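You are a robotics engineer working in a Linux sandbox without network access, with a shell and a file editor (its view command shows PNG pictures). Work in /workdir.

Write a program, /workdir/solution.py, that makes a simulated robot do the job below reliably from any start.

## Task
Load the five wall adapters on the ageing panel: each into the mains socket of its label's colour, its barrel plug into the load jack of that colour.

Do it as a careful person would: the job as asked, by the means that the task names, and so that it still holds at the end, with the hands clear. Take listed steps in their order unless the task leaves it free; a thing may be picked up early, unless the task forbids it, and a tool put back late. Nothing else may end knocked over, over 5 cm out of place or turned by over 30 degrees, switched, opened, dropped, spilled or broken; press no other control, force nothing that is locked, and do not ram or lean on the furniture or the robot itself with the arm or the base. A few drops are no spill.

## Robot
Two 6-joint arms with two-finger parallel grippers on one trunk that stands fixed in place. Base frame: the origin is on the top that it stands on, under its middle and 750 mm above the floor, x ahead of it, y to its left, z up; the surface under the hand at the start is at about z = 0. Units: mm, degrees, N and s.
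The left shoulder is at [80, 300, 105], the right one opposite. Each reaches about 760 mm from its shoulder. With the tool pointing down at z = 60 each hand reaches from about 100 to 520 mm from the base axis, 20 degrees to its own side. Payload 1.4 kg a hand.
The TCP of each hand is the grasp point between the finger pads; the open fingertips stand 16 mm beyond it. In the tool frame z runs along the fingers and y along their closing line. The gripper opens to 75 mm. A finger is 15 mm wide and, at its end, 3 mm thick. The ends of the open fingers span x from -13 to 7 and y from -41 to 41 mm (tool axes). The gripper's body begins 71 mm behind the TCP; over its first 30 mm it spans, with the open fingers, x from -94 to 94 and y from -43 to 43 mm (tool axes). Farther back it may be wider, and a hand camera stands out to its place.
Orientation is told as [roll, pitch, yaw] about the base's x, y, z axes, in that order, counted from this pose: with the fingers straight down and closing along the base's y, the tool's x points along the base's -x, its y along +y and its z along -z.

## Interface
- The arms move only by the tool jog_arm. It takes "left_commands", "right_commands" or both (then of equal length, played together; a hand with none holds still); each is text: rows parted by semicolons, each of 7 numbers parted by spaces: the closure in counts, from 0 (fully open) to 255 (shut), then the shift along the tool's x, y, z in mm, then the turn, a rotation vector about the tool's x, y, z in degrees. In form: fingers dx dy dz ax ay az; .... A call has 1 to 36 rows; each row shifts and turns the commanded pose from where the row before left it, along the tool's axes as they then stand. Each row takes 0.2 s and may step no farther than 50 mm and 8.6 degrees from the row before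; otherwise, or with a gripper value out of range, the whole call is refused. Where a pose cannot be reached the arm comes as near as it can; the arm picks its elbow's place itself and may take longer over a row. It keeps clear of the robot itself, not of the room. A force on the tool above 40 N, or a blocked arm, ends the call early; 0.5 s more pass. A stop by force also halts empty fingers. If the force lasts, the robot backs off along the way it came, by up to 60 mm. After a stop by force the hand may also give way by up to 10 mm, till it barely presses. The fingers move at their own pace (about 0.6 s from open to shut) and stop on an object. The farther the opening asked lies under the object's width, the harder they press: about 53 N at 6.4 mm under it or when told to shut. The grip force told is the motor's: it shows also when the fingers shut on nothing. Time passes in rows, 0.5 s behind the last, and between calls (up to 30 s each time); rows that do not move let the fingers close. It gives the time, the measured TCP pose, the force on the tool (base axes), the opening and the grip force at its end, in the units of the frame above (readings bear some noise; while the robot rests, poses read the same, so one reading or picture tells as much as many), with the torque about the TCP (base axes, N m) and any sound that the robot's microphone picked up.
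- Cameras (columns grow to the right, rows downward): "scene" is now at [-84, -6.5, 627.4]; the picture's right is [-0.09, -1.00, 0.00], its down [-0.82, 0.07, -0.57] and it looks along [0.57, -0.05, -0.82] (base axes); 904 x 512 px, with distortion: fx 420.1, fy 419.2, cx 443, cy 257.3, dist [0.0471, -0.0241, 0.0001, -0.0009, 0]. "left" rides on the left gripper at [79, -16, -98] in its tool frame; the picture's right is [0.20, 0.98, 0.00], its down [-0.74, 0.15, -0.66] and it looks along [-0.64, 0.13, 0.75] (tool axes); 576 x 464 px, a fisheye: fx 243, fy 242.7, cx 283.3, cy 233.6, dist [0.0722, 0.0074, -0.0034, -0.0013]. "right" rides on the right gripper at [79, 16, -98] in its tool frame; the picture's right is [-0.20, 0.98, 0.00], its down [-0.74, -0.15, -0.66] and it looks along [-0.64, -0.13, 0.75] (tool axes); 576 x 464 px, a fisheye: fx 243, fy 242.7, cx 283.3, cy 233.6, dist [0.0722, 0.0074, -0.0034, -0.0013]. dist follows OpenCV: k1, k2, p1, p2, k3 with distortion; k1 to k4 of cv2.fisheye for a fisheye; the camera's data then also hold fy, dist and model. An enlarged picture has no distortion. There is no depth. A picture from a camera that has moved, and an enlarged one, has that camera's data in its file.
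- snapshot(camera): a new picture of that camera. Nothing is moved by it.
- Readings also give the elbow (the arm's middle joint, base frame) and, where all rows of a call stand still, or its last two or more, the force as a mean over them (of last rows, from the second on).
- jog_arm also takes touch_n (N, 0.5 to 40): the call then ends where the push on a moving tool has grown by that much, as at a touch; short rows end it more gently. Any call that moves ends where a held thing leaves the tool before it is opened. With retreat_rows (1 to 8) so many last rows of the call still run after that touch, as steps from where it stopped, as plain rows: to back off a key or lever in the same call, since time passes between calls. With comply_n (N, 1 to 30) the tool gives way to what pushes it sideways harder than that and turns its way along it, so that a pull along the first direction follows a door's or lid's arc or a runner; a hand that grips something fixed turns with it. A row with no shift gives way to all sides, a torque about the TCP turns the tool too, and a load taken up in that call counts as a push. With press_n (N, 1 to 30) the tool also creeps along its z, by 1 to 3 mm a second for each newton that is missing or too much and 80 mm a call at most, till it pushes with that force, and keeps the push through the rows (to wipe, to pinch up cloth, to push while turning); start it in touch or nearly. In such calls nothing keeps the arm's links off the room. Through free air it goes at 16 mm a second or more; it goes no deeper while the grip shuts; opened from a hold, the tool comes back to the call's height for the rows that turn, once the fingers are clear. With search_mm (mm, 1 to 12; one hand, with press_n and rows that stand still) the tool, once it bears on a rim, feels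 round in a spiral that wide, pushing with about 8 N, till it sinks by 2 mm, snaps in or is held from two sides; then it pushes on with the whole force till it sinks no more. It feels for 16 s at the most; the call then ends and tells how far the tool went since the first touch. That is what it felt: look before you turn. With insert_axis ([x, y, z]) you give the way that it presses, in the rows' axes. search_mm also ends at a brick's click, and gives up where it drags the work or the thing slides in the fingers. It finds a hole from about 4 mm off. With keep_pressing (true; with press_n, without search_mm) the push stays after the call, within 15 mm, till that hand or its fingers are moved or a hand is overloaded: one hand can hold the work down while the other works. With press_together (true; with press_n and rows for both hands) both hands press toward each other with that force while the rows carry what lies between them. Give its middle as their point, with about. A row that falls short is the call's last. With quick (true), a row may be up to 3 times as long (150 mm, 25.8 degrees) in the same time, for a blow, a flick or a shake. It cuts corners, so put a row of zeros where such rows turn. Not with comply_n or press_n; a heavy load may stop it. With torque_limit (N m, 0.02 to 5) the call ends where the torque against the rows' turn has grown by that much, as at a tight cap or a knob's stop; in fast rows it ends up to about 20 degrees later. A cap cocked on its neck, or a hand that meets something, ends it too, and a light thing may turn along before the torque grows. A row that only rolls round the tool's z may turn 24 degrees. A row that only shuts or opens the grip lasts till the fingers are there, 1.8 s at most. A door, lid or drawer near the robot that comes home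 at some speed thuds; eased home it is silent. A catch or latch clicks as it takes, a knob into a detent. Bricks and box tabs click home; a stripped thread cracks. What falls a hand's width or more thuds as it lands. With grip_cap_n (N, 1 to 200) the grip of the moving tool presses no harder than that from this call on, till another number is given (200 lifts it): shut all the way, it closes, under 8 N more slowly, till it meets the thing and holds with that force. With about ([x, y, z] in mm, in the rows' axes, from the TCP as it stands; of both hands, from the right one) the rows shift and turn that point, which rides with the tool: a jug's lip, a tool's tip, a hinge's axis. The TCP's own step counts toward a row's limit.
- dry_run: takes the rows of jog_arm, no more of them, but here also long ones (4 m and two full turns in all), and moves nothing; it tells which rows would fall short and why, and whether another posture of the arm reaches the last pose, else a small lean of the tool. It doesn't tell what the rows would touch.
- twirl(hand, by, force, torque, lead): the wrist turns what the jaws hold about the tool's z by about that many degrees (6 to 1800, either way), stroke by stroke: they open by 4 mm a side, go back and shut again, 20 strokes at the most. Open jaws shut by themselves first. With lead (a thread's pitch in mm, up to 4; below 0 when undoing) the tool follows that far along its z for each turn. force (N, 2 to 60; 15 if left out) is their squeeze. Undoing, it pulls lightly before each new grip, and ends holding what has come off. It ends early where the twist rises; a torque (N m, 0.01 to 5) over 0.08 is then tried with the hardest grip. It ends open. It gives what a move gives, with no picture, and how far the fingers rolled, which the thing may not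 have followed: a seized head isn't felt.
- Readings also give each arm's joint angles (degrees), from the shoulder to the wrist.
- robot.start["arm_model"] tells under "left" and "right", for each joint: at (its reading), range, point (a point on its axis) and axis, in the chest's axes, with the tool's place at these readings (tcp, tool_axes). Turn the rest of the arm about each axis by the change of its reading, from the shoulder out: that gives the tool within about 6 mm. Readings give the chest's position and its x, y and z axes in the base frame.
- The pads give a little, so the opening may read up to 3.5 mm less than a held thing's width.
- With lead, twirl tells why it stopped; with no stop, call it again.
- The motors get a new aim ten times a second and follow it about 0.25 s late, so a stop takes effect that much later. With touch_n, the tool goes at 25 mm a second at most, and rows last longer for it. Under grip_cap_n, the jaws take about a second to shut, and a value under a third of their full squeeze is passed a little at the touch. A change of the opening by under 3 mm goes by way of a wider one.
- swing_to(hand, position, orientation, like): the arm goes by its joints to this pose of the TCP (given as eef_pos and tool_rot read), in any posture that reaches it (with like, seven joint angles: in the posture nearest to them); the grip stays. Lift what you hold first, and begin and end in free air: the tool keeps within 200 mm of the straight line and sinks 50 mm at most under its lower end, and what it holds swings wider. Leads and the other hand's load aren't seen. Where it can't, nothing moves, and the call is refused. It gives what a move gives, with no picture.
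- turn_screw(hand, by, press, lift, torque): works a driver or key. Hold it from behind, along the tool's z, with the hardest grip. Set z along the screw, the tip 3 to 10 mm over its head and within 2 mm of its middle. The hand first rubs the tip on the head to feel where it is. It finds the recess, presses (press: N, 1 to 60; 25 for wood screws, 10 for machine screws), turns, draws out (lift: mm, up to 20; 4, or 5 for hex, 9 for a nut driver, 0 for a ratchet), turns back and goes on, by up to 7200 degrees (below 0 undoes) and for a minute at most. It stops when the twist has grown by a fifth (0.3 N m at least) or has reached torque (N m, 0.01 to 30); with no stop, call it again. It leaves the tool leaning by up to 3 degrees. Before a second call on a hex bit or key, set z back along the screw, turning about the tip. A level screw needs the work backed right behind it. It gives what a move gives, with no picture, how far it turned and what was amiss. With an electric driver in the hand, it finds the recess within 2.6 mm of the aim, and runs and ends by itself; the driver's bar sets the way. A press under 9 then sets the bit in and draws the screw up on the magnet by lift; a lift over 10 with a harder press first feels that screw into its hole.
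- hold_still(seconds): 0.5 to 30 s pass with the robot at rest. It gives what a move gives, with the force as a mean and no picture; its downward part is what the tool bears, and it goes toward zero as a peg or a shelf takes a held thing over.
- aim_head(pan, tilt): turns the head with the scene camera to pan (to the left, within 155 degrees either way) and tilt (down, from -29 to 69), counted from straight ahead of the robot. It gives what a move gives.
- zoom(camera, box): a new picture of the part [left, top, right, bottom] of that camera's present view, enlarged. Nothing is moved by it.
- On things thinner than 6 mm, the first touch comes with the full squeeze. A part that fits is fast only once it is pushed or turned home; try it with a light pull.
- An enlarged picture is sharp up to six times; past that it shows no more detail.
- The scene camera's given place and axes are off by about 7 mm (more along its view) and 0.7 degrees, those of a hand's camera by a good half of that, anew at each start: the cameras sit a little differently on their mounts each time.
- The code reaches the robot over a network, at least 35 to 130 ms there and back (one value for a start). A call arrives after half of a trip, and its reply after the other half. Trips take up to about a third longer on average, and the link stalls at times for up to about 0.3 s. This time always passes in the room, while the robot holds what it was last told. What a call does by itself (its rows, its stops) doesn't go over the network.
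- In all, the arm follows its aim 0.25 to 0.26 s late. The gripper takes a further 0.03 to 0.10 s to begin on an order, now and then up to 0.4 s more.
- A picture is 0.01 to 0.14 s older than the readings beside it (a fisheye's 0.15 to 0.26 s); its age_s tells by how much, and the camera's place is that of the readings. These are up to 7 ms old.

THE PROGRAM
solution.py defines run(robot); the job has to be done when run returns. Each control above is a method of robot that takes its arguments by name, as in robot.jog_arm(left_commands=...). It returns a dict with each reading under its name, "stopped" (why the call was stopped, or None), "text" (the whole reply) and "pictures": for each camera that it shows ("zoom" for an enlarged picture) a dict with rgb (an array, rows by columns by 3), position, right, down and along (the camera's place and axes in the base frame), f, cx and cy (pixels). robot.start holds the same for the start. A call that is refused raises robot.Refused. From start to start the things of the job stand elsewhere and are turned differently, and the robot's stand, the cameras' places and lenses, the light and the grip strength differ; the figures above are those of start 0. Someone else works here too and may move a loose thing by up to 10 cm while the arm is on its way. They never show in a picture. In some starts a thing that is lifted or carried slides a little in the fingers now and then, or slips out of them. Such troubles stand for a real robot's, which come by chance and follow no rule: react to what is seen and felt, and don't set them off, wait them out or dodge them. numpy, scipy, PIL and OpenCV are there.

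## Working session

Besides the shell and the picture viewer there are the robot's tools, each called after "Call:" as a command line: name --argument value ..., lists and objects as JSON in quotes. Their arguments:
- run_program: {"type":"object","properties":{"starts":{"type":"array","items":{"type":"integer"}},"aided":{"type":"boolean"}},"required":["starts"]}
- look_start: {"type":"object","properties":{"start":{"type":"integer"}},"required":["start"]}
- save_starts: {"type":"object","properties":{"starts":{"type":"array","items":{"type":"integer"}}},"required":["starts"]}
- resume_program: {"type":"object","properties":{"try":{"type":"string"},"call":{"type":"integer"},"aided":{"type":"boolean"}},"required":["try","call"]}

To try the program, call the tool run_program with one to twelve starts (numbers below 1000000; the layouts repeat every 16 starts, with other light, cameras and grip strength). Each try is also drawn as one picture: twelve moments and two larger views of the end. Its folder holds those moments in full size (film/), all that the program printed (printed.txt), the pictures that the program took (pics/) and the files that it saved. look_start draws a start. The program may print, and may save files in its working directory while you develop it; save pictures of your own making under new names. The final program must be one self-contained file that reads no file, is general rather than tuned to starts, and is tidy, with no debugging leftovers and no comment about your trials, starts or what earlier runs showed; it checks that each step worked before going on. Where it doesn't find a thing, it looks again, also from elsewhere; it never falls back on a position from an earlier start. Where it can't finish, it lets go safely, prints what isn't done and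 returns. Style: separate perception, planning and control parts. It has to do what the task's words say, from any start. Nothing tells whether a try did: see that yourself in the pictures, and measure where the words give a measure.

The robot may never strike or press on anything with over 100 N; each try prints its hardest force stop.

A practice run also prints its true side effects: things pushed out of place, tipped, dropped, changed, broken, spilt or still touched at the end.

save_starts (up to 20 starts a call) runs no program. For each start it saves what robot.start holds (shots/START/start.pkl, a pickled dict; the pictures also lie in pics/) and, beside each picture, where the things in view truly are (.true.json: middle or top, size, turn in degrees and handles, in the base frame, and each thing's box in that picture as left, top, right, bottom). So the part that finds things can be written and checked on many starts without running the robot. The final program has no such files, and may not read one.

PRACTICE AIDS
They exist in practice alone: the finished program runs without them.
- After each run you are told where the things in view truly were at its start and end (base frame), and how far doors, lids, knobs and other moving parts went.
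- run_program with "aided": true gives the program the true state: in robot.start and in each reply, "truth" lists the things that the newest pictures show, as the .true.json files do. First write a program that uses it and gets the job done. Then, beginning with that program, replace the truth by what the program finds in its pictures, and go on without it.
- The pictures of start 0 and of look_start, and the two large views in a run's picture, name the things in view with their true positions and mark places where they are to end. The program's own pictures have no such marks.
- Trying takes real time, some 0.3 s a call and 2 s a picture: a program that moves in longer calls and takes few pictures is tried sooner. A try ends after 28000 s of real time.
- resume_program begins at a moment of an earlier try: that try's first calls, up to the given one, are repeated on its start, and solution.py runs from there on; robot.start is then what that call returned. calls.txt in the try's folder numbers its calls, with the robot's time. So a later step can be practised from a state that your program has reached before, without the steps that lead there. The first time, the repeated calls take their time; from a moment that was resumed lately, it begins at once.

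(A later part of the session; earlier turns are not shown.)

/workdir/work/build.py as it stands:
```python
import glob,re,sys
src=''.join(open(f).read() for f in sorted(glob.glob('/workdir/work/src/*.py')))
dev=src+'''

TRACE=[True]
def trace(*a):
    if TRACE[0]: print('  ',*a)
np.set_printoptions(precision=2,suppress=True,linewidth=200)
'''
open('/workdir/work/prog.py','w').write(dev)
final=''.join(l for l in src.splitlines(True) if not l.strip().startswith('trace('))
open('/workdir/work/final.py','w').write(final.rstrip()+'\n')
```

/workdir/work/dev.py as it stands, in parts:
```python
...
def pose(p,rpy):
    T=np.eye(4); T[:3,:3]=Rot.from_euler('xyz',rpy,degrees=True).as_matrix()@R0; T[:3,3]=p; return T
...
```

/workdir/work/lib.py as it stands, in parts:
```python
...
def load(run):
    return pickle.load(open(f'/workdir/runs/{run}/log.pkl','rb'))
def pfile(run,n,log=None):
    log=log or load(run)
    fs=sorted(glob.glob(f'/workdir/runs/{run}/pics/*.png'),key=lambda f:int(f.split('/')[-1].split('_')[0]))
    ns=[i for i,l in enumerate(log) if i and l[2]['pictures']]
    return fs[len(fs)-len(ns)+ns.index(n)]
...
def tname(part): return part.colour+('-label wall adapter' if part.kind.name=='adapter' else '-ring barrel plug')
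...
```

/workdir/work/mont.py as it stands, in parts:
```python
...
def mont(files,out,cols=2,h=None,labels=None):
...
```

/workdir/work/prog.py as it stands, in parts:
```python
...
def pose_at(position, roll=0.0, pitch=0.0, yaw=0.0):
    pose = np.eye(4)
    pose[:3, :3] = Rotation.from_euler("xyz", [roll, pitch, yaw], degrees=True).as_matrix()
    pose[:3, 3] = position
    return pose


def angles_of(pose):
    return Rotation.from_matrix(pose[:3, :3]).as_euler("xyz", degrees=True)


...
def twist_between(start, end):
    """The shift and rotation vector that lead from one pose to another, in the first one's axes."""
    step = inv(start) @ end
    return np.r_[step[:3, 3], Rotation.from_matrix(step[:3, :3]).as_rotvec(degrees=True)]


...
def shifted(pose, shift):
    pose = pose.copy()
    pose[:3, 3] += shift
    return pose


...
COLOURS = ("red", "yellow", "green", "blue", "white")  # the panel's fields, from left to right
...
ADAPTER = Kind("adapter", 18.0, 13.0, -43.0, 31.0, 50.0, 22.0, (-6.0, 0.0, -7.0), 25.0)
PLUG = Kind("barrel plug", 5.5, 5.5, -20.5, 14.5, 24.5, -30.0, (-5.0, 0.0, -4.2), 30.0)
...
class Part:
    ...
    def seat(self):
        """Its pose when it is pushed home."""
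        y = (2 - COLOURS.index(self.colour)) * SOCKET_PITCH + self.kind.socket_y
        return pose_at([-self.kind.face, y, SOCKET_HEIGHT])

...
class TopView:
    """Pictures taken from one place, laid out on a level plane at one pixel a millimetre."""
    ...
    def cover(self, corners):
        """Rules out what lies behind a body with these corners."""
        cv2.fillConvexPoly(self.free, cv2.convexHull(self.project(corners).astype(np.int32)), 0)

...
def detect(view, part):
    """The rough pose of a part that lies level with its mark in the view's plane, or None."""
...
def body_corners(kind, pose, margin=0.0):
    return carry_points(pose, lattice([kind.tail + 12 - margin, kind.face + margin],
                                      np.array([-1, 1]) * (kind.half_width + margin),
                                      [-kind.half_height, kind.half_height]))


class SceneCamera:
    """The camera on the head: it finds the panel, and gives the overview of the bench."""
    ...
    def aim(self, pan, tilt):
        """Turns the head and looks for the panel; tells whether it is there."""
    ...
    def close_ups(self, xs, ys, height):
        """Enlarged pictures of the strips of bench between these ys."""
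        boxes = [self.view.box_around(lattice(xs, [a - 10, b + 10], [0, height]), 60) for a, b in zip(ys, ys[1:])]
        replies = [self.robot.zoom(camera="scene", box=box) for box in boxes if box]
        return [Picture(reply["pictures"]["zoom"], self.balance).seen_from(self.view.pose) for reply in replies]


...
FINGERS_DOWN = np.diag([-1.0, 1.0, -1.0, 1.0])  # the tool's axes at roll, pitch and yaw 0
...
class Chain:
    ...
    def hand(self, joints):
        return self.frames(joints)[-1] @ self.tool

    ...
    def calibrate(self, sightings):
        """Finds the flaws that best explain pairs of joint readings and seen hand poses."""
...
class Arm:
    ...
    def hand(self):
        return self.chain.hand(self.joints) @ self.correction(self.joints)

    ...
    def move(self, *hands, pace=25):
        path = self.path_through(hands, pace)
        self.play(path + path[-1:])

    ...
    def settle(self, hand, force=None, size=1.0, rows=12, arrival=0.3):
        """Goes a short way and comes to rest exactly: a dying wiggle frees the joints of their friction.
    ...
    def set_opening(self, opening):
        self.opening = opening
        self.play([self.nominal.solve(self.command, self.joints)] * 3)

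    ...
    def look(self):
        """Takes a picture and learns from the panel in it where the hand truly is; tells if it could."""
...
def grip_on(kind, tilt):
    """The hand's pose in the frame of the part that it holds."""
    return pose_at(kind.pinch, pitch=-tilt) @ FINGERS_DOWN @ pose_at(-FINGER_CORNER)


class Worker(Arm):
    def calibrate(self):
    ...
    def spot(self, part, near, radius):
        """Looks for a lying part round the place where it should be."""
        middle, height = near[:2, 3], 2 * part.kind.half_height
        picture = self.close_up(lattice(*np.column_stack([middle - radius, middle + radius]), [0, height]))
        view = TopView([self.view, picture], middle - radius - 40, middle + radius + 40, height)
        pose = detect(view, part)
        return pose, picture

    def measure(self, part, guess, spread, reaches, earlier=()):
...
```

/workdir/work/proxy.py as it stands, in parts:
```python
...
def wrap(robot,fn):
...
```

```bash
cd /workdir/work; cat > show.py <<'E'
import sys; from lib import *; import mont
run=sys.argv[1]; log=load(run); cols=int(sys.argv[2]); h=int(sys.argv[3]); ns=[]
for a in sys.argv[4:]:
    if '-' in a: x,y=map(int,a.split('-')); ns+=[n for n in range(x,y+1) if n<len(log) and log[n][2]['pictures']]
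    else: ns.append(int(a))
mont.mont([pfile(run,n,log) for n in ns],'/workdir/work/a.png',cols,h or None,[str(n) for n in ns])
E
python3 show.py 009_start0 3 0 21 22 30 44 46 61
```

```text
(no output)
```

View /workdir/work/a.png

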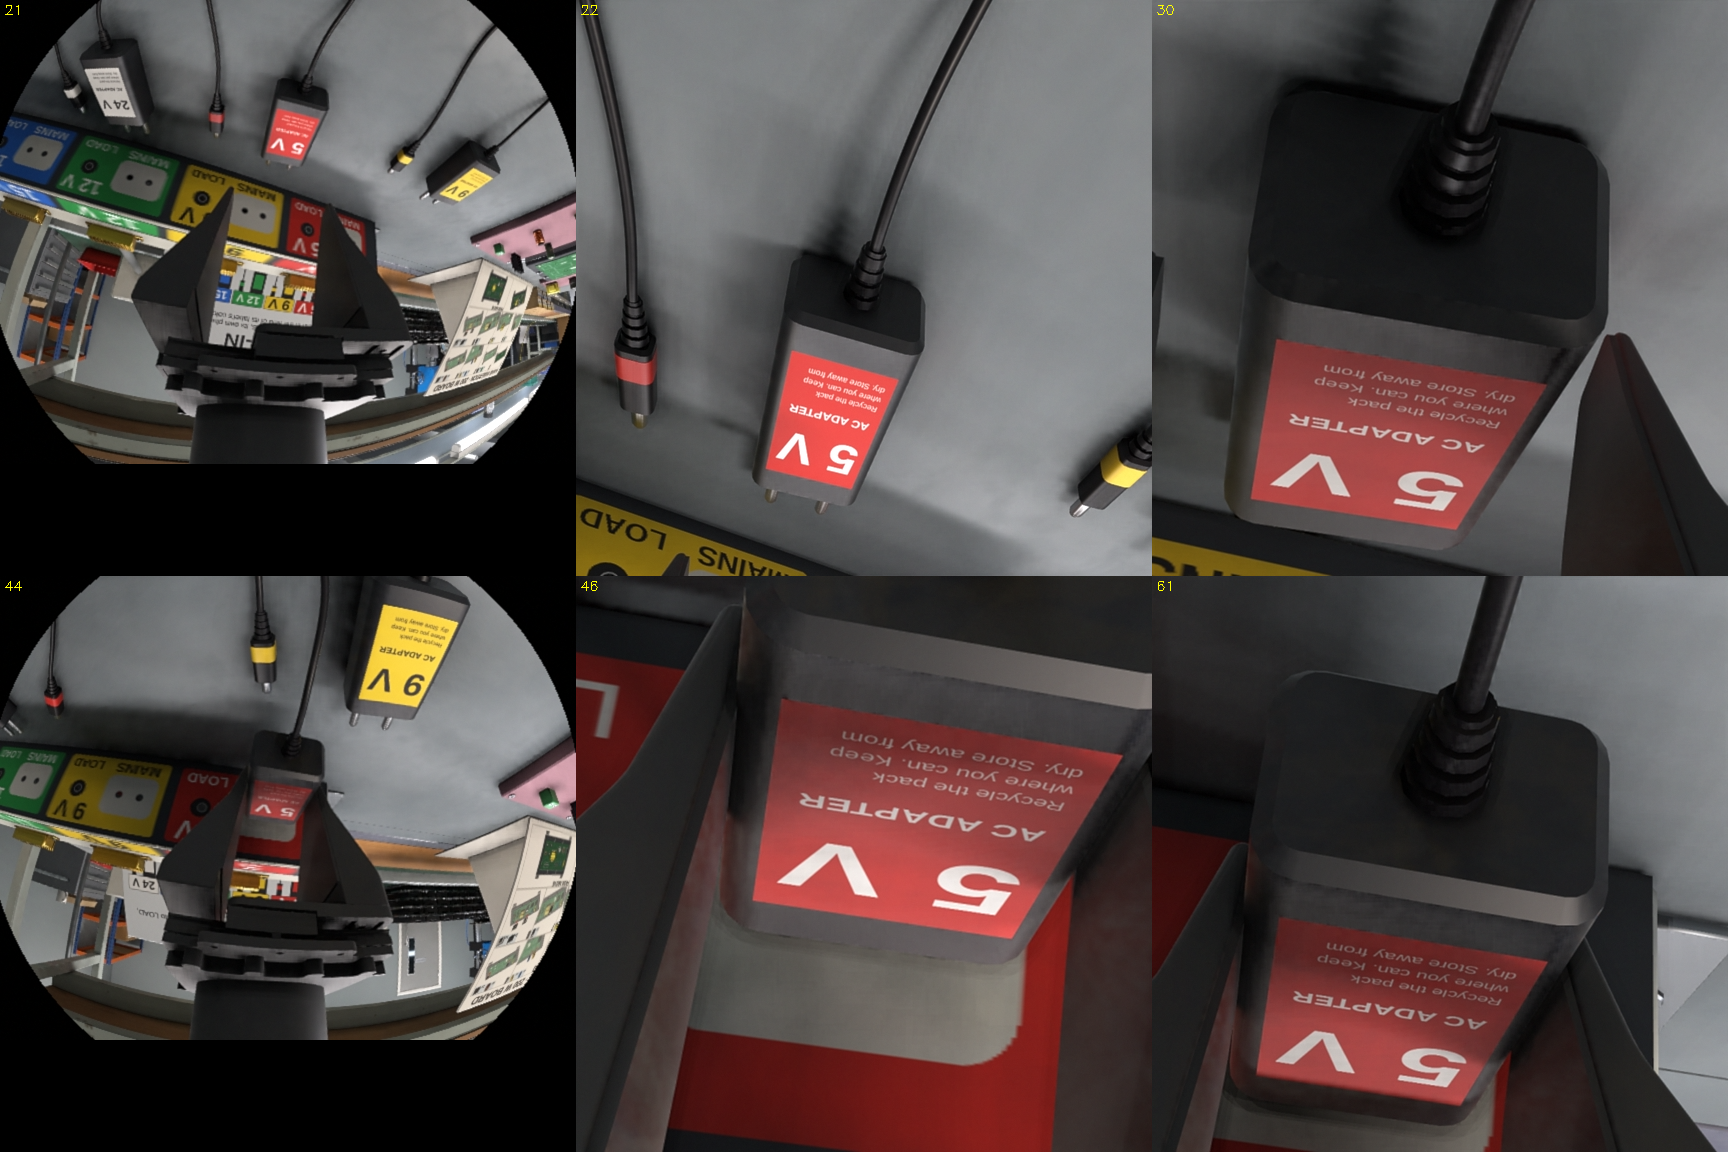

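```bash
cd /workdir/work; cat > ../solution.py <<'E'
import sys; sys.path.insert(0,'/workdir/work')
import proxy,prog,lib
from prog import *
def test(robot):
    T=robot.trace
    sc=SceneCamera(robot); sc.aim(0,56)
    ps=sc.close_ups([-300,10],[-480,-160,160,480],60)
    found={}
    for k in(ADAPTER,PLUG):
        v=TopView(ps,(-330,-480),(20,480),2*k.half_height)
        for p,q in found.items(): v.cover(body_corners(p.kind,q))
        for c in COLOURS: found[Part(c,k)]=detect(v,Part(c,k))
    a=Worker(robot,'left',sc.bench_from_base); a.calibrate()
    for k in(ADAPTER,PLUG):
        part=Part('red',k); pose=found[part]; grip=grip_on(k,k.tilt)
        def tr(): t=robot.truth[lib.tname(part)]; return('TRUTH',t['centre'],t['yaw'],t['tilt'],'F',robot.last['left_ft_force'],a.width)
        op=54 if k is ADAPTER else 27; a.opening=op
        lying=(5,5,5,3,3,8) if k is ADAPTER else (5,5,1,.1,.1,8)
        level=lambda p: pose_at([*p[:2,3],k.half_height],yaw=angles_of(p)[2])
        a.move(shifted(pose@grip,75*Z)); a.look(); pose,_=a.spot(part,pose,50)
        fit,pic=a.measure(part,pose,lying,(3,2,1)); pose=level(fit.pose); T(*tr())
        a.move(shifted(pose@grip,28*Z)); a.settle(shifted(pose@grip,28*Z)); a.look()
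        fit,pic=a.measure(part,pose,lying,(2,1)); pose=level(fit.pose); T('err',twist_between(shifted(pose@grip,28*Z),a.hand))
        a.settle(pose@grip); a.look(); T('err',twist_between(pose,a.hand@inv(grip)))
        a.settle(pose@grip); a.look(); T('err',twist_between(pose,a.hand@inv(grip)))
        fit,pic=a.measure(part,pose,lying,(2,1)); T(*tr())
        a.set_opening(0); a.look(); T('err',twist_between(pose,a.hand@inv(grip)))
        g=a.hand@inv(grip); pose=level(g@pose_at((inv(g)@pose)[0,3]*X))
        fit,pic=a.measure(part,pose,lying if k is ADAPTER else (2,2,1,.1,.1,.3),(2,1)); T(*tr())
        held=inv(a.hand)@fit.pose; T('held',twist_between(inv(grip),held))
        def state(goal):
            nonlocal held
            a.look(); fit,pic=a.measure(part,a.hand@held,(1,1,1,1,2,1) if k is ADAPTER else (.5,.3,.5,.1,.3,.1),(1,1)); held=inv(a.hand)@fit.pose
            tip=pose_at(k.tip*X); e=twist_between(goal@tip,fit.pose@tip)
            T('   TIP',e,*tr()); return e
        goal=shifted(part.seat,-(k.tip-k.face+3)*X)
        a.move(shifted(a.hand,35*Z),shifted(goal,-10*X+6*Z)@inv(held),pace=15); state(goal)
        for off in(3*Y,-3*Z,-2*Y,2*Z,0*Z):
            T('OFF',off); g=shifted(goal,off)
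            for i in range(4):
                a.settle(g@inv(held)); e=state(g)
                if norm(e[1:3])<.6 and e[0]<2: break
            a.settle(shifted(g,8*X)@inv(held),force=2*X); e=state(part.seat)
        for F in(5,8,11,14,17,20,23):
            try: a.settle(shifted(part.seat,min(0,e[0]+2)*X)@inv(held),force=F*X,size=.6)
            except Setback: pass
            snap='snap' in robot.last['text'];T('F',F); e=state(part.seat)
            if snap: break
        a.settle(part.seat@inv(held),force=0*X,size=.5); state(part.seat)
        a.settle(part.seat@inv(held),force=-3*X,size=.5); state(part.seat)
        a.settle(part.seat@inv(held),force=0*X,size=.5); state(part.seat)
        a.set_opening(op); a.look(); T(*tr())
        a.move(shifted(a.hand,50*Z-10*X)); a.look(); T(*tr())
        a.measure(part,part.seat,(5,.3,.3,.1,.1,.1),(2,1))
    a.move(pose_at([-40,330,150],0,-15,0)@FINGERS_DOWN)
    sc.close_ups([-200,40],[100,320],60)
def run(robot): proxy.wrap(robot,test)
E
sed -i '/trace(reply\["text"\])/d' src/e_control.py; python3 build.py
```

```text
(no output)
```

Call:
run_program --starts '[0]' --aided true

```text
start 0: the program ran to its end; ended at 282 s after 249 calls; force stops 0; side effects: none; picture: runs/010_start0/film.png
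truly, at the start (base frame, mm): red-label adapter lead middle [250.0, 28.0, 4.0]; red-label wall adapter middle [335.0, 80.0, 13.0], turned -78.0 degrees; red-ring barrel plug middle [357.0, 25.0, 6.0], turned -78.0 degrees; yellow-label adapter lead middle [209.0, 183.0, 4.0]; yellow-label wall adapter middle [295.0, 235.0, 13.0], turned -79.0 degrees; yellow-ring barrel plug middle [316.0, 180.0, 6.0], turned -79.0 degrees; green-label adapter lead middle [185.0, -170.0, 4.0]; green-label wall adapter middle [282.0, -148.0, 13.0], turned -97.0 degrees; green-ring barrel plug middle [285.0, -207.0, 6.0], turned -97.0 degrees; blue-label adapter lead middle [228.0, -363.0, 4.0]; blue-label wall adapter middle [303.0, -297.0, 13.0], turned -68.0 degrees; blue-ring barrel plug middle [334.0, -347.0, 6.0], turned -68.0 degrees; white-label adapter lead middle [265.0, -93.0, 3.0]; white-label wall adapter middle [350.0, -51.0, 13.0], turned -75.0 degrees; white-ring barrel plug middle [375.0, -104.0, 6.0], turned -75.0 degrees; green terminal block middle [339.0, 443.0, 19.0], turned 0.0 degrees
truly, at the end (base frame, mm): red-label adapter lead middle [308.0, 169.0, 22.0]; red-label wall adapter middle [397.0, 200.0, 42.0], turned -90.0 degrees; red-ring barrel plug middle [412.0, 148.0, 42.0], turned -90.0 degrees; yellow-label adapter lead middle [209.0, 183.0, 3.0]; yellow-label wall adapter middle [295.0, 235.0, 13.0], turned -79.0 degrees; yellow-ring barrel plug middle [316.0, 180.0, 6.0], turned -79.0 degrees; green-label adapter lead middle [185.0, -170.0, 4.0]; green-label wall adapter middle [282.0, -148.0, 13.0], turned -97.0 degrees; green-ring barrel plug middle [285.0, -207.0, 6.0], turned -97.0 degrees; blue-label adapter lead middle [228.0, -363.0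, 4.0]; blue-label wall adapter middle [303.0, -297.0, 13.0], turned -68.0 degrees; blue-ring barrel plug middle [334.0, -347.0, 6.0], turned -68.0 degrees; white-label adapter lead middle [265.0, -93.0, 3.0]; white-label wall adapter middle [350.0, -51.0, 13.0], turned -75.0 degrees; white-ring barrel plug middle [375.0, -104.0, 6.0], turned -75.0 degrees; green terminal block middle [339.0, 443.0, 19.0], turned 0.0 degrees
real 431s cpu 12s calls 250
```

```bash
cd /workdir; grep -v ' fix \| look \|measure red adapter' runs/010_start0/trace.txt | tail -n +12 | sed 's/  */ /g; s/red barrel plug//' | cut -c1-150
```

```text
[22] detect red adapter [-92.5 130.3 14. ] 1.0
[23] TRUTH [335.0, 80.0, 13.0] -78.0 90 F [-0.9, 3.1, -0.9] 54.0
[27] err [ 0.58 -0.09 -0.41 0.19 0.13 0.02]
[29] err [ 0.85 -0.59 1.45 0.11 -0.08 0.07]
[31] err [ 0.21 -0.53 -1.35 -0.05 -0.18 -0.13]
[32] TRUTH [335.0, 80.0, 13.0] -78.0 90 F [0.5, 1.8, 0.3] 54.0
[34] err [ 0.15 -0.58 -1.34 -0.03 -0.18 -0.1 ]
[35] TRUTH [335.0, 80.0, 13.0] -78.0 90 F [0.0, 0.2, 0.6] 35.3
[35] held [-0.34 0.55 0.78 -0.05 -0.51 0.14]
[38] TIP [-12.26 -1.3 3.07 0.54 1.07 0.07] TRUTH [364.0, 198.0, 46.0] -90.0 89 F [0.9, -1.8, -0.8] 35.3
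[38] OFF [0. 3. 0.]
[41] TIP [-3.14 0.98 -2.23 0.18 0.56 0.06] TRUTH [374.0, 204.0, 40.0] -90.0 89 F [-0.2, 0.0, -1.0] 35.3
[44] TIP [-1.53 0.58 -1.73 0.06 0.53 -0.05] TRUTH [375.0, 203.0, 41.0] -90.0 89 F [-2.4, -0.1, -1.5] 35.3
[47] TIP [ 1.69 0.42 0.19 -0.13 -0.14 -0.03] TRUTH [378.0, 203.0, 42.0] -90.0 90 F [-0.4, -0.4, -1.3] 35.3
[50] TIP [-14.83 0.61 0.46 -0.34 -0.16 -0.25] TRUTH [384.0, 200.0, 42.0] -90.0 90 F [-3.9, 0.7, -2.2] 35.3
[50] OFF [-0. -0. -3.]
[53] TIP [ 5.43 0.46 3.24 -0.13 -1. 0.29] TRUTH [382.0, 200.0, 41.0] -90.0 91 F [-0.7, -0.8, -0.3] 35.3
[56] TIP [-3.04 2.03 -1.56 0.16 0.58 0.18] TRUTH [374.0, 201.0, 38.0] -90.0 89 F [2.0, 0.7, -0.2] 35.3
[59] TIP [-2.72 -0.21 -1.37 0.06 0.43 -0.02] TRUTH [374.0, 199.0, 38.0] -90.0 89 F [-1.2, 0.9, -0.5] 35.3
[62] TIP [-1.67 -0.39 -0.14 0.18 0.07 0.05] TRUTH [376.0, 199.0, 39.0] -90.0 90 F [-1.5, 0.7, -1.7] 35.3
[65] TIP [-19.89 -1.2 -4.84 -0.18 1.42 -0.42] TRUTH [379.0, 199.0, 38.0] -90.0 88 F [-4.6, 0.3, -1.3] 35.3
[65] OFF [-0. -2. -0.]
[68] TIP [ 1.4 2.42 -0.44 0.11 0.11 0.39] TRUTH [378.0, 200.0, 41.0] -90.0 90 F [0.8, -0.6, -1.1] 35.3
[71] TIP [ 1.06 0.59 0.73 0.03 -0.2 0.02] TRUTH [378.0, 198.0, 42.0] -90.0 90 F [1.2, -0.9, 0.4] 35.3
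[74] TIP [-0.53 -1.86 0.85 -0.04 -0.24 -0.17] TRUTH [376.0, 196.0, 42.0] -90.0 90 F [0.1, 0.1, -0.9] 35.3
[77] TIP [-0.49 0.52 -0.07 0.12 0.1 -0.01] TRUTH [376.0, 198.0, 42.0] -90.0 90 F [-0.3, 0.3, -2.2] 35.3
[80] TIP [-14.72 0.19 0.44 0.27 0.11 0.25] TRUTH [384.0, 200.0, 42.0] -90.0 90 F [-2.3, 0.3, -0.5] 35.3
[80] OFF [0. 0. 2.]
[83] TIP [ 0.61 1.06 -0.43 0.03 0.03 0.09] TRUTH [377.0, 201.0, 43.0] -90.0 90 F [0.2, -0.3, -0.1] 35.3
[86] TIP [ 0.09 0.47 0.38 -0.06 0. 0.01] TRUTH [377.0, 200.0, 44.0] -90.0 90 F [0.1, -0.2, -1.5] 35.3
[89] TIP [-0.09 -1.49 0.98 -0.08 -0.21 -0.01] TRUTH [377.0, 198.0, 45.0] -90.0 90 F [-0.7, 0.2, -0.5] 35.3
[92] TIP [ 0.16 -0.1 0.05 -0.07 -0.09 -0.03] TRUTH [377.0, 199.0, 44.0] -90.0 90 F [-0.9, 1.2, -0.6] 35.3
[95] TIP [-15.05 0.27 0.48 0.23 0.42 -0.14] TRUTH [384.0, 200.0, 43.0] -90.0 89 F [-1.8, -0.1, -1.6] 35.3
[95] OFF [0. 0. 0.]
[98] TIP [ 0.99 1.9 -0.68 -0.05 0.01 0.31] TRUTH [378.0, 201.0, 41.0] -90.0 90 F [0.5, -0.4, -1.4] 35.3
[101] TIP [-0.38 0.87 0.79 0.2 -0.22 -0.02] TRUTH [376.0, 200.0, 43.0] -90.0 90 F [0.6, -0.2, -1.0] 35.3
[104] TIP [ 0.14 -0.54 1.08 -0.11 0.1 -0. ] TRUTH [377.0, 199.0, 43.0] -90.0 90 F [0.3, -0.1, -1.5] 35.3
[107] TIP [-0.2 -0.39 0.7 -0.05 -0.09 0.11] TRUTH [377.0, 199.0, 42.0] -90.0 90 F [0.1, 0.2, -0.7] 35.3
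[110] TIP [-14.71 0.23 0.47 0.08 0.03 -0.24] TRUTH [384.0, 200.0, 42.0] -90.0 90 F [-1.6, -0.5, 0.7] 35.3
[111] F 5
[113] TIP [-13.4 0.16 0.42 0.12 0.02 -0.16] TRUTH [385.0, 200.0, 42.0] -90.0 90 F [-6.6, -0.2, -1.6] 35.3
[114] F 8
[116] TIP [-7.93 0.31 0.56 -0. -0.88 0.17] TRUTH [391.0, 200.0, 42.0] -90.0 91 F [-7.1, 0.5, -1.9] 35.3
[117] F 11
[119] TIP [-6.79 0.37 0.64 0.01 -0.37 0.04] TRUTH [392.0, 200.0, 42.0] -90.0 90 F [-12.0, 2.0, -0.6] 35.3
[120] F 14
[122] TIP [-5.86 0.31 0.52 -0.01 -0.09 -0.16] TRUTH [393.0, 200.0, 42.0] -90.0 90 F [-16.2, 0.5, -1.8] 35.3
[123] TEXT ['stops so far: 1', 'stopped in row 13 (left hand): the arm was blocked; the commanded pose is now the measured one']
[123] F 17
[125] TIP [-5.39 0.34 0.52 -0.05 0.05 -0.09] TRUTH [393.0, 200.0, 42.0] -90.0 90 F [0.1, -0.1, -4.2] 35.3
[126] TEXT ['heard: snap', 'stops so far: 2', 'stopped in row 15 (left hand): the arm was blocked; the commanded pose is now the measured one']
[126] F 20
[128] TIP [-1.46 0.31 0.6 0.08 -0.59 0.07] TRUTH [397.0, 200.0, 42.0] -90.0 90 F [0.2, 0.5, -4.0] 35.3
[129] TEXT ['stops so far: 2']
[131] TIP [-1.18 0.28 0.45 -0.04 -0.04 0.01] TRUTH [397.0, 200.0, 42.0] -90.0 90 F [-2.9, -0.4, -0.9] 35.3
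[132] TEXT ['stops so far: 2']
[134] TIP [-1.58 0.45 0.59 -0. -0.07 0.1 ] TRUTH [397.0, 200.0, 42.0] -90.0 90 F [1.8, 0.5, 0.7] 35.3
[135] TEXT ['stops so far: 2']
[137] TIP [-1.28 0.3 0.46 -0.01 0.12 0.03] TRUTH [397.0, 200.0, 42.0] -90.0 90 F [-2.9, 1.1, -0.1] 35.3
[138] TEXT ['stops so far: 2']
[139] TRUTH [397.0, 200.0, 42.0] -90.0 90 F [-0.9, 1.7, 0.1] 54.4
[140] TEXT ['stops so far: 2']
[141] TRUTH [397.0, 200.0, 42.0] -90.0 90 F [-0.1, 0.6, -1.1] 54.4
[143] TEXT ['stops so far: 2']
[145] detect  [-72.36 80.14 -46. ] 0.91
[146] measure  17 0.5 [-71.05 80.12 3.95] [ -0. 0.02 -47.49] [ 0.92 0.93 -1.55 -0. 0.02 -1.49]
[146] TRUTH [359.0, 31.0, 6.0] -123.0 90 F [-1.9, 2.3, -1.3] 27.2
[147] TEXT ['stops so far: 2']
[148] TEXT ['stops so far: 2']
[150] measure  17 0.5 [-70.1 80.69 5.37] [ -0. 0. -44.43] [ 0.23 1.08 -0.13 -0. 0. 3.06]
[150] err [-2.5 4.31 2.46 0.23 -0.15 2.51]
[151] TEXT ['stops so far: 2']
[152] err [ 2.8 2.25 5.68 -0.27 -0.36 0.02]
[153] TEXT ['stops so far: 2']
[154] err [ 2.26 1.91 1.35 -0.21 -0.03 0.06]
[155] measure  21 0.62 [-66.95 80.73 5.52] [ -0.01 0. -44.52] [ 2.22 2.24 0.02 -0.01 0. -0.09]
[155] TRUTH [359.0, 31.0, 6.0] -123.0 90 F [0.7, -0.1, 0.6] 27.2
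[156] TEXT ['stops so far: 2']
[157] err [ 2.45 1.43 0.99 0.05 -0.33 0.21]
[158] measure  20 0.59 [-66.85 81.96 6.43] [ -0. -0. -44.19] [ 1.45 1.76 0.93 -0. -0. 0.03]
[158] TRUTH [359.0, 29.0, 6.0] -134.0 91 F [1.6, -0.4, 2.0] 9.9
[158] held [-1.01 1.76 -0.06 -0.05 0.33 0.03]
[159] TEXT ['stops so far: 2']
[161] measure  27 0.79 [-37.82 191.79 43.99] [ 0.25 0.12 -1.49] [ 0.35 -0.79 -0.1 0. 0.09 0. ]
[161] TIP [-10.33 -6.84 1.94 0.25 0.12 -1.49] TRUTH [389.0, 141.0, 44.0] -92.0 90 F [2.2, -1.5, -0.4] 9.9
[161] OFF [0. 3. 0.]
[162] TEXT ['stops so far: 2']
[164] measure  28 0.82 [-28.94 201.85 41.56] [0.19 0.06 0.13] [ 0.11 -0.17 -0.06 0.01 0.05 -0. ]
[164] TIP [-1.44 0.91 -0.47 0.19 0.06 0.13] TRUTH [398.0, 151.0, 42.0] -90.0 90 F [-0.2, 0.9, 0.1] 9.9
[165] TEXT ['stops so far: 2']
[167] measure  28 0.82 [-29.04 201.57 40.53] [ 0.02 0.4 -0.01] [ 0.05 -0.05 -0.03 0.01 0.01 -0.01]
[167] TIP [-1.54 0.56 -1.64 0.02 0.4 -0.01] TRUTH [398.0, 151.0, 41.0] -90.0 90 F [-1.5, 0.2, -0.5] 9.9
[168] TEXT ['stops so far: 2']
[170] measure  28 0.82 [-26.47 200.29 42.18] [-0.21 -0.12 -0.23] [ 0.02 0. -0.01 0.01 0.01 -0.01]
[170] TIP [ 1.03 -0.81 0.23 -0.21 -0.12 -0.23] TRUTH [401.0, 150.0, 43.0] -91.0 90 F [0.8, 0.2, 0.7] 9.9
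[171] TEXT ['stops so far: 2']
[173] measure  28 0.82 [-27.51 201.33 41.04] [0.17 0.15 0.06] [ 0.04 0.03 -0.02 0.01 0.03 -0. ]
[173] TIP [-0.01 0.36 -1.03 0.17 0.15 0.06] TRUTH [400.0, 151.0, 42.0] -90.0 90 F [1.0, 0.1, -0.3] 9.9
[174] TEXT ['stops so far: 2']
[176] measure  28 0.82 [-22.17 199.1 41.66] [-0.17 0.65 -0.45] [ 0.11 -0.02 -0.09 0.01 0.23 -0.01]
[176] TIP [-7.67 0.91 -0.62 -0.16 0.65 -0.45] TRUTH [405.0, 148.0, 42.0] -91.0 90 F [-3.3, 0.5, -0.2] 9.9
[176] OFF [-0. -0. -3.]
[177] TEXT ['stops so far: 2']
[179] measure  27 0.79 [-23.53 198.76 40.95] [-0.13 -0.69 0.37] [ 0.05 0.04 0. 0.01 0.06 -0. ]
[179] TIP [ 3.97 0.92 2.25 -0.13 -0.69 0.37] TRUTH [403.0, 148.0, 42.0] -90.0 91 F [0.6, -0.3, 1.2] 9.8
[180] TEXT ['stops so far: 2']
[182] measure  29 0.85 [-29.13 197.84 38.87] [-0.04 0.1 -0.03] [-0.01 -0.02 0.01 0.01 -0.09 -0.01]
[182] TIP [-1.63 -0.17 -0.18 -0.04 0.1 -0.03] TRUTH [398.0, 147.0, 39.0] -90.0 90 F [-0.5, 0.1, -0.5] 9.8
[183] TEXT ['stops so far: 2']
[185] measure  28 0.82 [-21.84 198.91 41.38] [ 0.29 0.11 -0. ] [ 0.05 -0.02 -0.05 0.01 0.1 -0.01]
[185] TIP [-7.34 0.91 -0.67 0.29 0.11 -0.01] TRUTH [405.0, 148.0, 42.0] -90.0 90 F [-3.1, 1.1, 1.9] 9.8
[185] OFF [-0. -2. -0.]
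[186] TEXT ['stops so far: 2']
[188] measure  29 0.85 [-24.76 198.65 41.2 ] [ 0.28 -0.3 0.61] [ 0. 0.03 0.02 0.01 -0.02 -0. ]
[188] TIP [ 2.74 2.91 -0.67 0.28 -0.3 0.61] TRUTH [402.0, 148.0, 42.0] -90.0 91 F [1.9, -0.9, 1.0] 9.8
[189] TEXT ['stops so far: 2']
[191] measure  29 0.85 [-29.53 195.53 42.07] [-0.06 0.32 -0.15] [-0. -0.01 -0. 0.01 -0.05 -0.01]
[191] TIP [-2.03 -0.53 -0.07 -0.06 0.32 -0.15] TRUTH [397.0, 145.0, 43.0] -91.0 90 F [-0.5, 1.0, -0.7] 9.8
[192] TEXT ['stops so far: 2']
[194] measure  29 0.85 [-24.47 195.16 43.24] [ 0.11 0.45 -0.52] [ 0.01 0. -0.01 0.01 -0.02 -0.01]
[194] TIP [-9.97 -3.07 1.05 0.11 0.45 -0.53] TRUTH [403.0, 144.0, 44.0] -91.0 90 F [-2.8, 0.7, 1.0] 9.8
[194] OFF [0. 0. 2.]
[195] TEXT ['stops so far: 2']
[197] measure  29 0.85 [-25.5 198.71 43.26] [0.07 0.07 0.28] [ 0.02 0. -0.01 0.01 0.02 -0.01]
[197] TIP [ 2. 0.83 -0.77 0.07 0.07 0.28] TRUTH [401.0, 148.0, 44.0] -90.0 90 F [0.8, 0.4, -0.3] 9.8
[198] TEXT ['stops so far: 2']
[200] measure  29 0.85 [-29.34 199.15 42.73] [ 0.17 0.43 -0.04] [ 0.03 -0. -0.01 0.01 0.01 -0.01]
[200] TIP [-1.84 1.14 -1.45 0.17 0.43 -0.04] TRUTH [398.0, 148.0, 43.0] -91.0 90 F [0.5, -0.2, -1.0] 9.8
[201] TEXT ['stops so far: 2']
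[203] measure  28 0.82 [-27.75 197.72 45.34] [-0.11 -0.19 -0.03] [ 0.02 0.01 -0.01 0.01 0. -0.01]
[203] TIP [-0.25 -0.3 1.42 -0.11 -0.19 -0.03] TRUTH [399.0, 147.0, 46.0] -90.0 90 F [0.9, -1.6, -0.9] 9.8
[204] TEXT ['stops so far: 2']
[206] measure  29 0.85 [-27.5 197.06 45.23] [-0.14 -0.26 -0.22] [ 0.05 0.03 -0.03 0.01 0.05 -0.01]
[206] TIP [ 0. -1.03 1.34 -0.14 -0.26 -0.22] TRUTH [399.0, 146.0, 46.0] -91.0 90 F [0.5, 0.9, -0.7] 9.8
[207] TEXT ['stops so far: 2']
[209] measure  29 0.85 [-24.2 196.62 44.52] [-0.13 0.82 -0.44] [ 0.02 -0.02 -0.02 0.01 -0. -0.01]
[209] TIP [-9.7 -1.56 2.17 -0.13 0.82 -0.44] TRUTH [403.0, 146.0, 45.0] -91.0 89 F [-2.0, -1.1, 0.6] 9.8
[209] OFF [0. 0. 0.]
[210] TEXT ['stops so far: 2']
[212] measure  29 0.85 [-26.16 198.28 40.68] [0. 0.01 0.2 ] [ 0.04 0.04 -0.02 0.01 0.04 -0. ]
[212] TIP [ 1.34 0.36 -1.32 0. 0.01 0.2 ] TRUTH [401.0, 147.0, 41.0] -90.0 90 F [1.1, 0.2, -0.1] 9.8
[213] TEXT ['stops so far: 2']
[215] measure  27 0.79 [-27.46 198.72 42.03] [0.06 0.05 0.18] [ 0.03 -0.03 -0.01 0.01 0.01 -0. ]
[215] TIP [0.04 0.8 0.01 0.06 0.05 0.18] TRUTH [399.0, 148.0, 43.0] -90.0 90 F [0.2, -0.4, -0.1] 9.8
[216] TEXT ['stops so far: 2']
[218] measure  29 0.85 [-27.5 197.91 43.07] [-0.06 -0.21 0.03] [ 0.01 0. -0.01 0.01 0. -0. ]
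[218] TIP [ 0. -0.08 1.16 -0.06 -0.21 0.02] TRUTH [399.0, 147.0, 44.0] -90.0 90 F [-1.0, -0.3, -0.5] 9.8
[219] TEXT ['stops so far: 2']
[221] measure  30 0.88 [-27.13 198.65 42.95] [-0.09 -0.06 0.05] [ 0.05 0.02 -0.03 0.01 0.02 -0. ]
[221] TIP [ 0.37 0.67 0.98 -0.09 -0.06 0.05] TRUTH [400.0, 148.0, 44.0] -90.0 90 F [-1.6, 0.5, -0.5] 9.8
[222] TEXT ['stops so far: 2']
[224] measure  28 0.82 [-22.76 199.01 41.54] [ 0.42 0.53 -0.08] [ 0.06 -0.01 -0.04 0.01 0.11 -0. ]
[224] TIP [-8.26 0.97 -0.69 0.42 0.53 -0.08] TRUTH [404.0, 148.0, 42.0] -91.0 89 F [-3.1, 0.4, -0.4] 9.8
[225] TEXT ['stops so far: 2']
[225] F 5
[227] measure  28 0.82 [-21.12 198.83 41.42] [0.29 0.36 0.25] [ 0.07 -0.05 -0.04 0.01 0.1 -0.01]
[227] TIP [-6.62 0.93 -0.74 0.29 0.36 0.25] TRUTH [405.0, 148.0, 42.0] -90.0 90 F [-3.6, 0.2, -1.5] 9.8
[228] TEXT ['stops so far: 2']
[228] F 8
[230] measure  18 0.53 [-19.21 198.91 41.29] [ 0.25 -0.01 0.12] [-0.02 0.06 0.01 0. 0.01 -0. ]
[230] TIP [-4.71 0.96 -0.7 0.25 -0.01 0.12] TRUTH [407.0, 148.0, 42.0] -90.0 90 F [-8.7, 1.4, -2.0] 9.8
[231] TEXT ['heard: snap', 'stops so far: 2']
[231] F 11
[233] measure  21 0.62 [-14.87 198.81 41.11] [-0.21 -0.67 0.33] [-0.01 0.02 0.02 0. -0. 0. ]
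[233] TIP [-0.38 0.95 -0.6 -0.21 -0.67 0.33] TRUTH [412.0, 148.0, 42.0] -90.0 91 F [-11.0, 1.1, -3.1] 9.8
[234] TEXT ['stops so far: 2']
[236] measure  21 0.62 [-14.83 198.85 41.29] [-0.09 0.05 0.47] [-0.01 -0. -0.01 0. 0.01 -0. ]
[236] TIP [-0.33 1.06 -0.73 -0.09 0.05 0.47] TRUTH [412.0, 148.0, 42.0] -90.0 90 F [-1.8, 1.7, -2.6] 9.8
[237] TEXT ['stops so far: 2']
[239] measure  24 0.71 [-14.91 198.81 41.38] [0.13 0.21 0.36] [ 0.01 -0.03 -0.01 0. 0. 0. ]
[239] TIP [-0.41 0.96 -0.71 0.13 0.21 0.36] TRUTH [412.0, 148.0, 42.0] -90.0 90 F [3.1, -0.4, -0.3] 9.8
[240] TEXT ['stops so far: 2']
[242] measure  21 0.62 [-14.91 198.84 41.43] [0.3 0.23 0.23] [-0.02 0.03 0.01 -0. 0. 0. ]
[242] TIP [-0.41 0.94 -0.67 0.3 0.23 0.23] TRUTH [412.0, 148.0, 42.0] -90.0 90 F [0.8, -0.1, -0.7] 9.8
[243] TEXT ['stops so far: 2']
[244] TRUTH [412.0, 148.0, 42.0] -90.0 91 F [0.7, -0.6, 0.3] 26.8
[245] TEXT ['stops so far: 2']
[246] TRUTH [412.0, 148.0, 42.0] -90.0 91 F [0.2, 0.9, -2.0] 26.8
[247] measure  32 0.94 [-17.51 198.36 42.1 ] [ 0.02 -0.04 -0.02] [-3.01 0.36 0.1 0.02 -0.04 -0.02]
[248] TEXT ['stops so far: 2']
```

```bash
cd /workdir/work; python3 show.py 010_start0 4 420 146 150 155 158 164 233 247 249
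```

```text
(no output)
```

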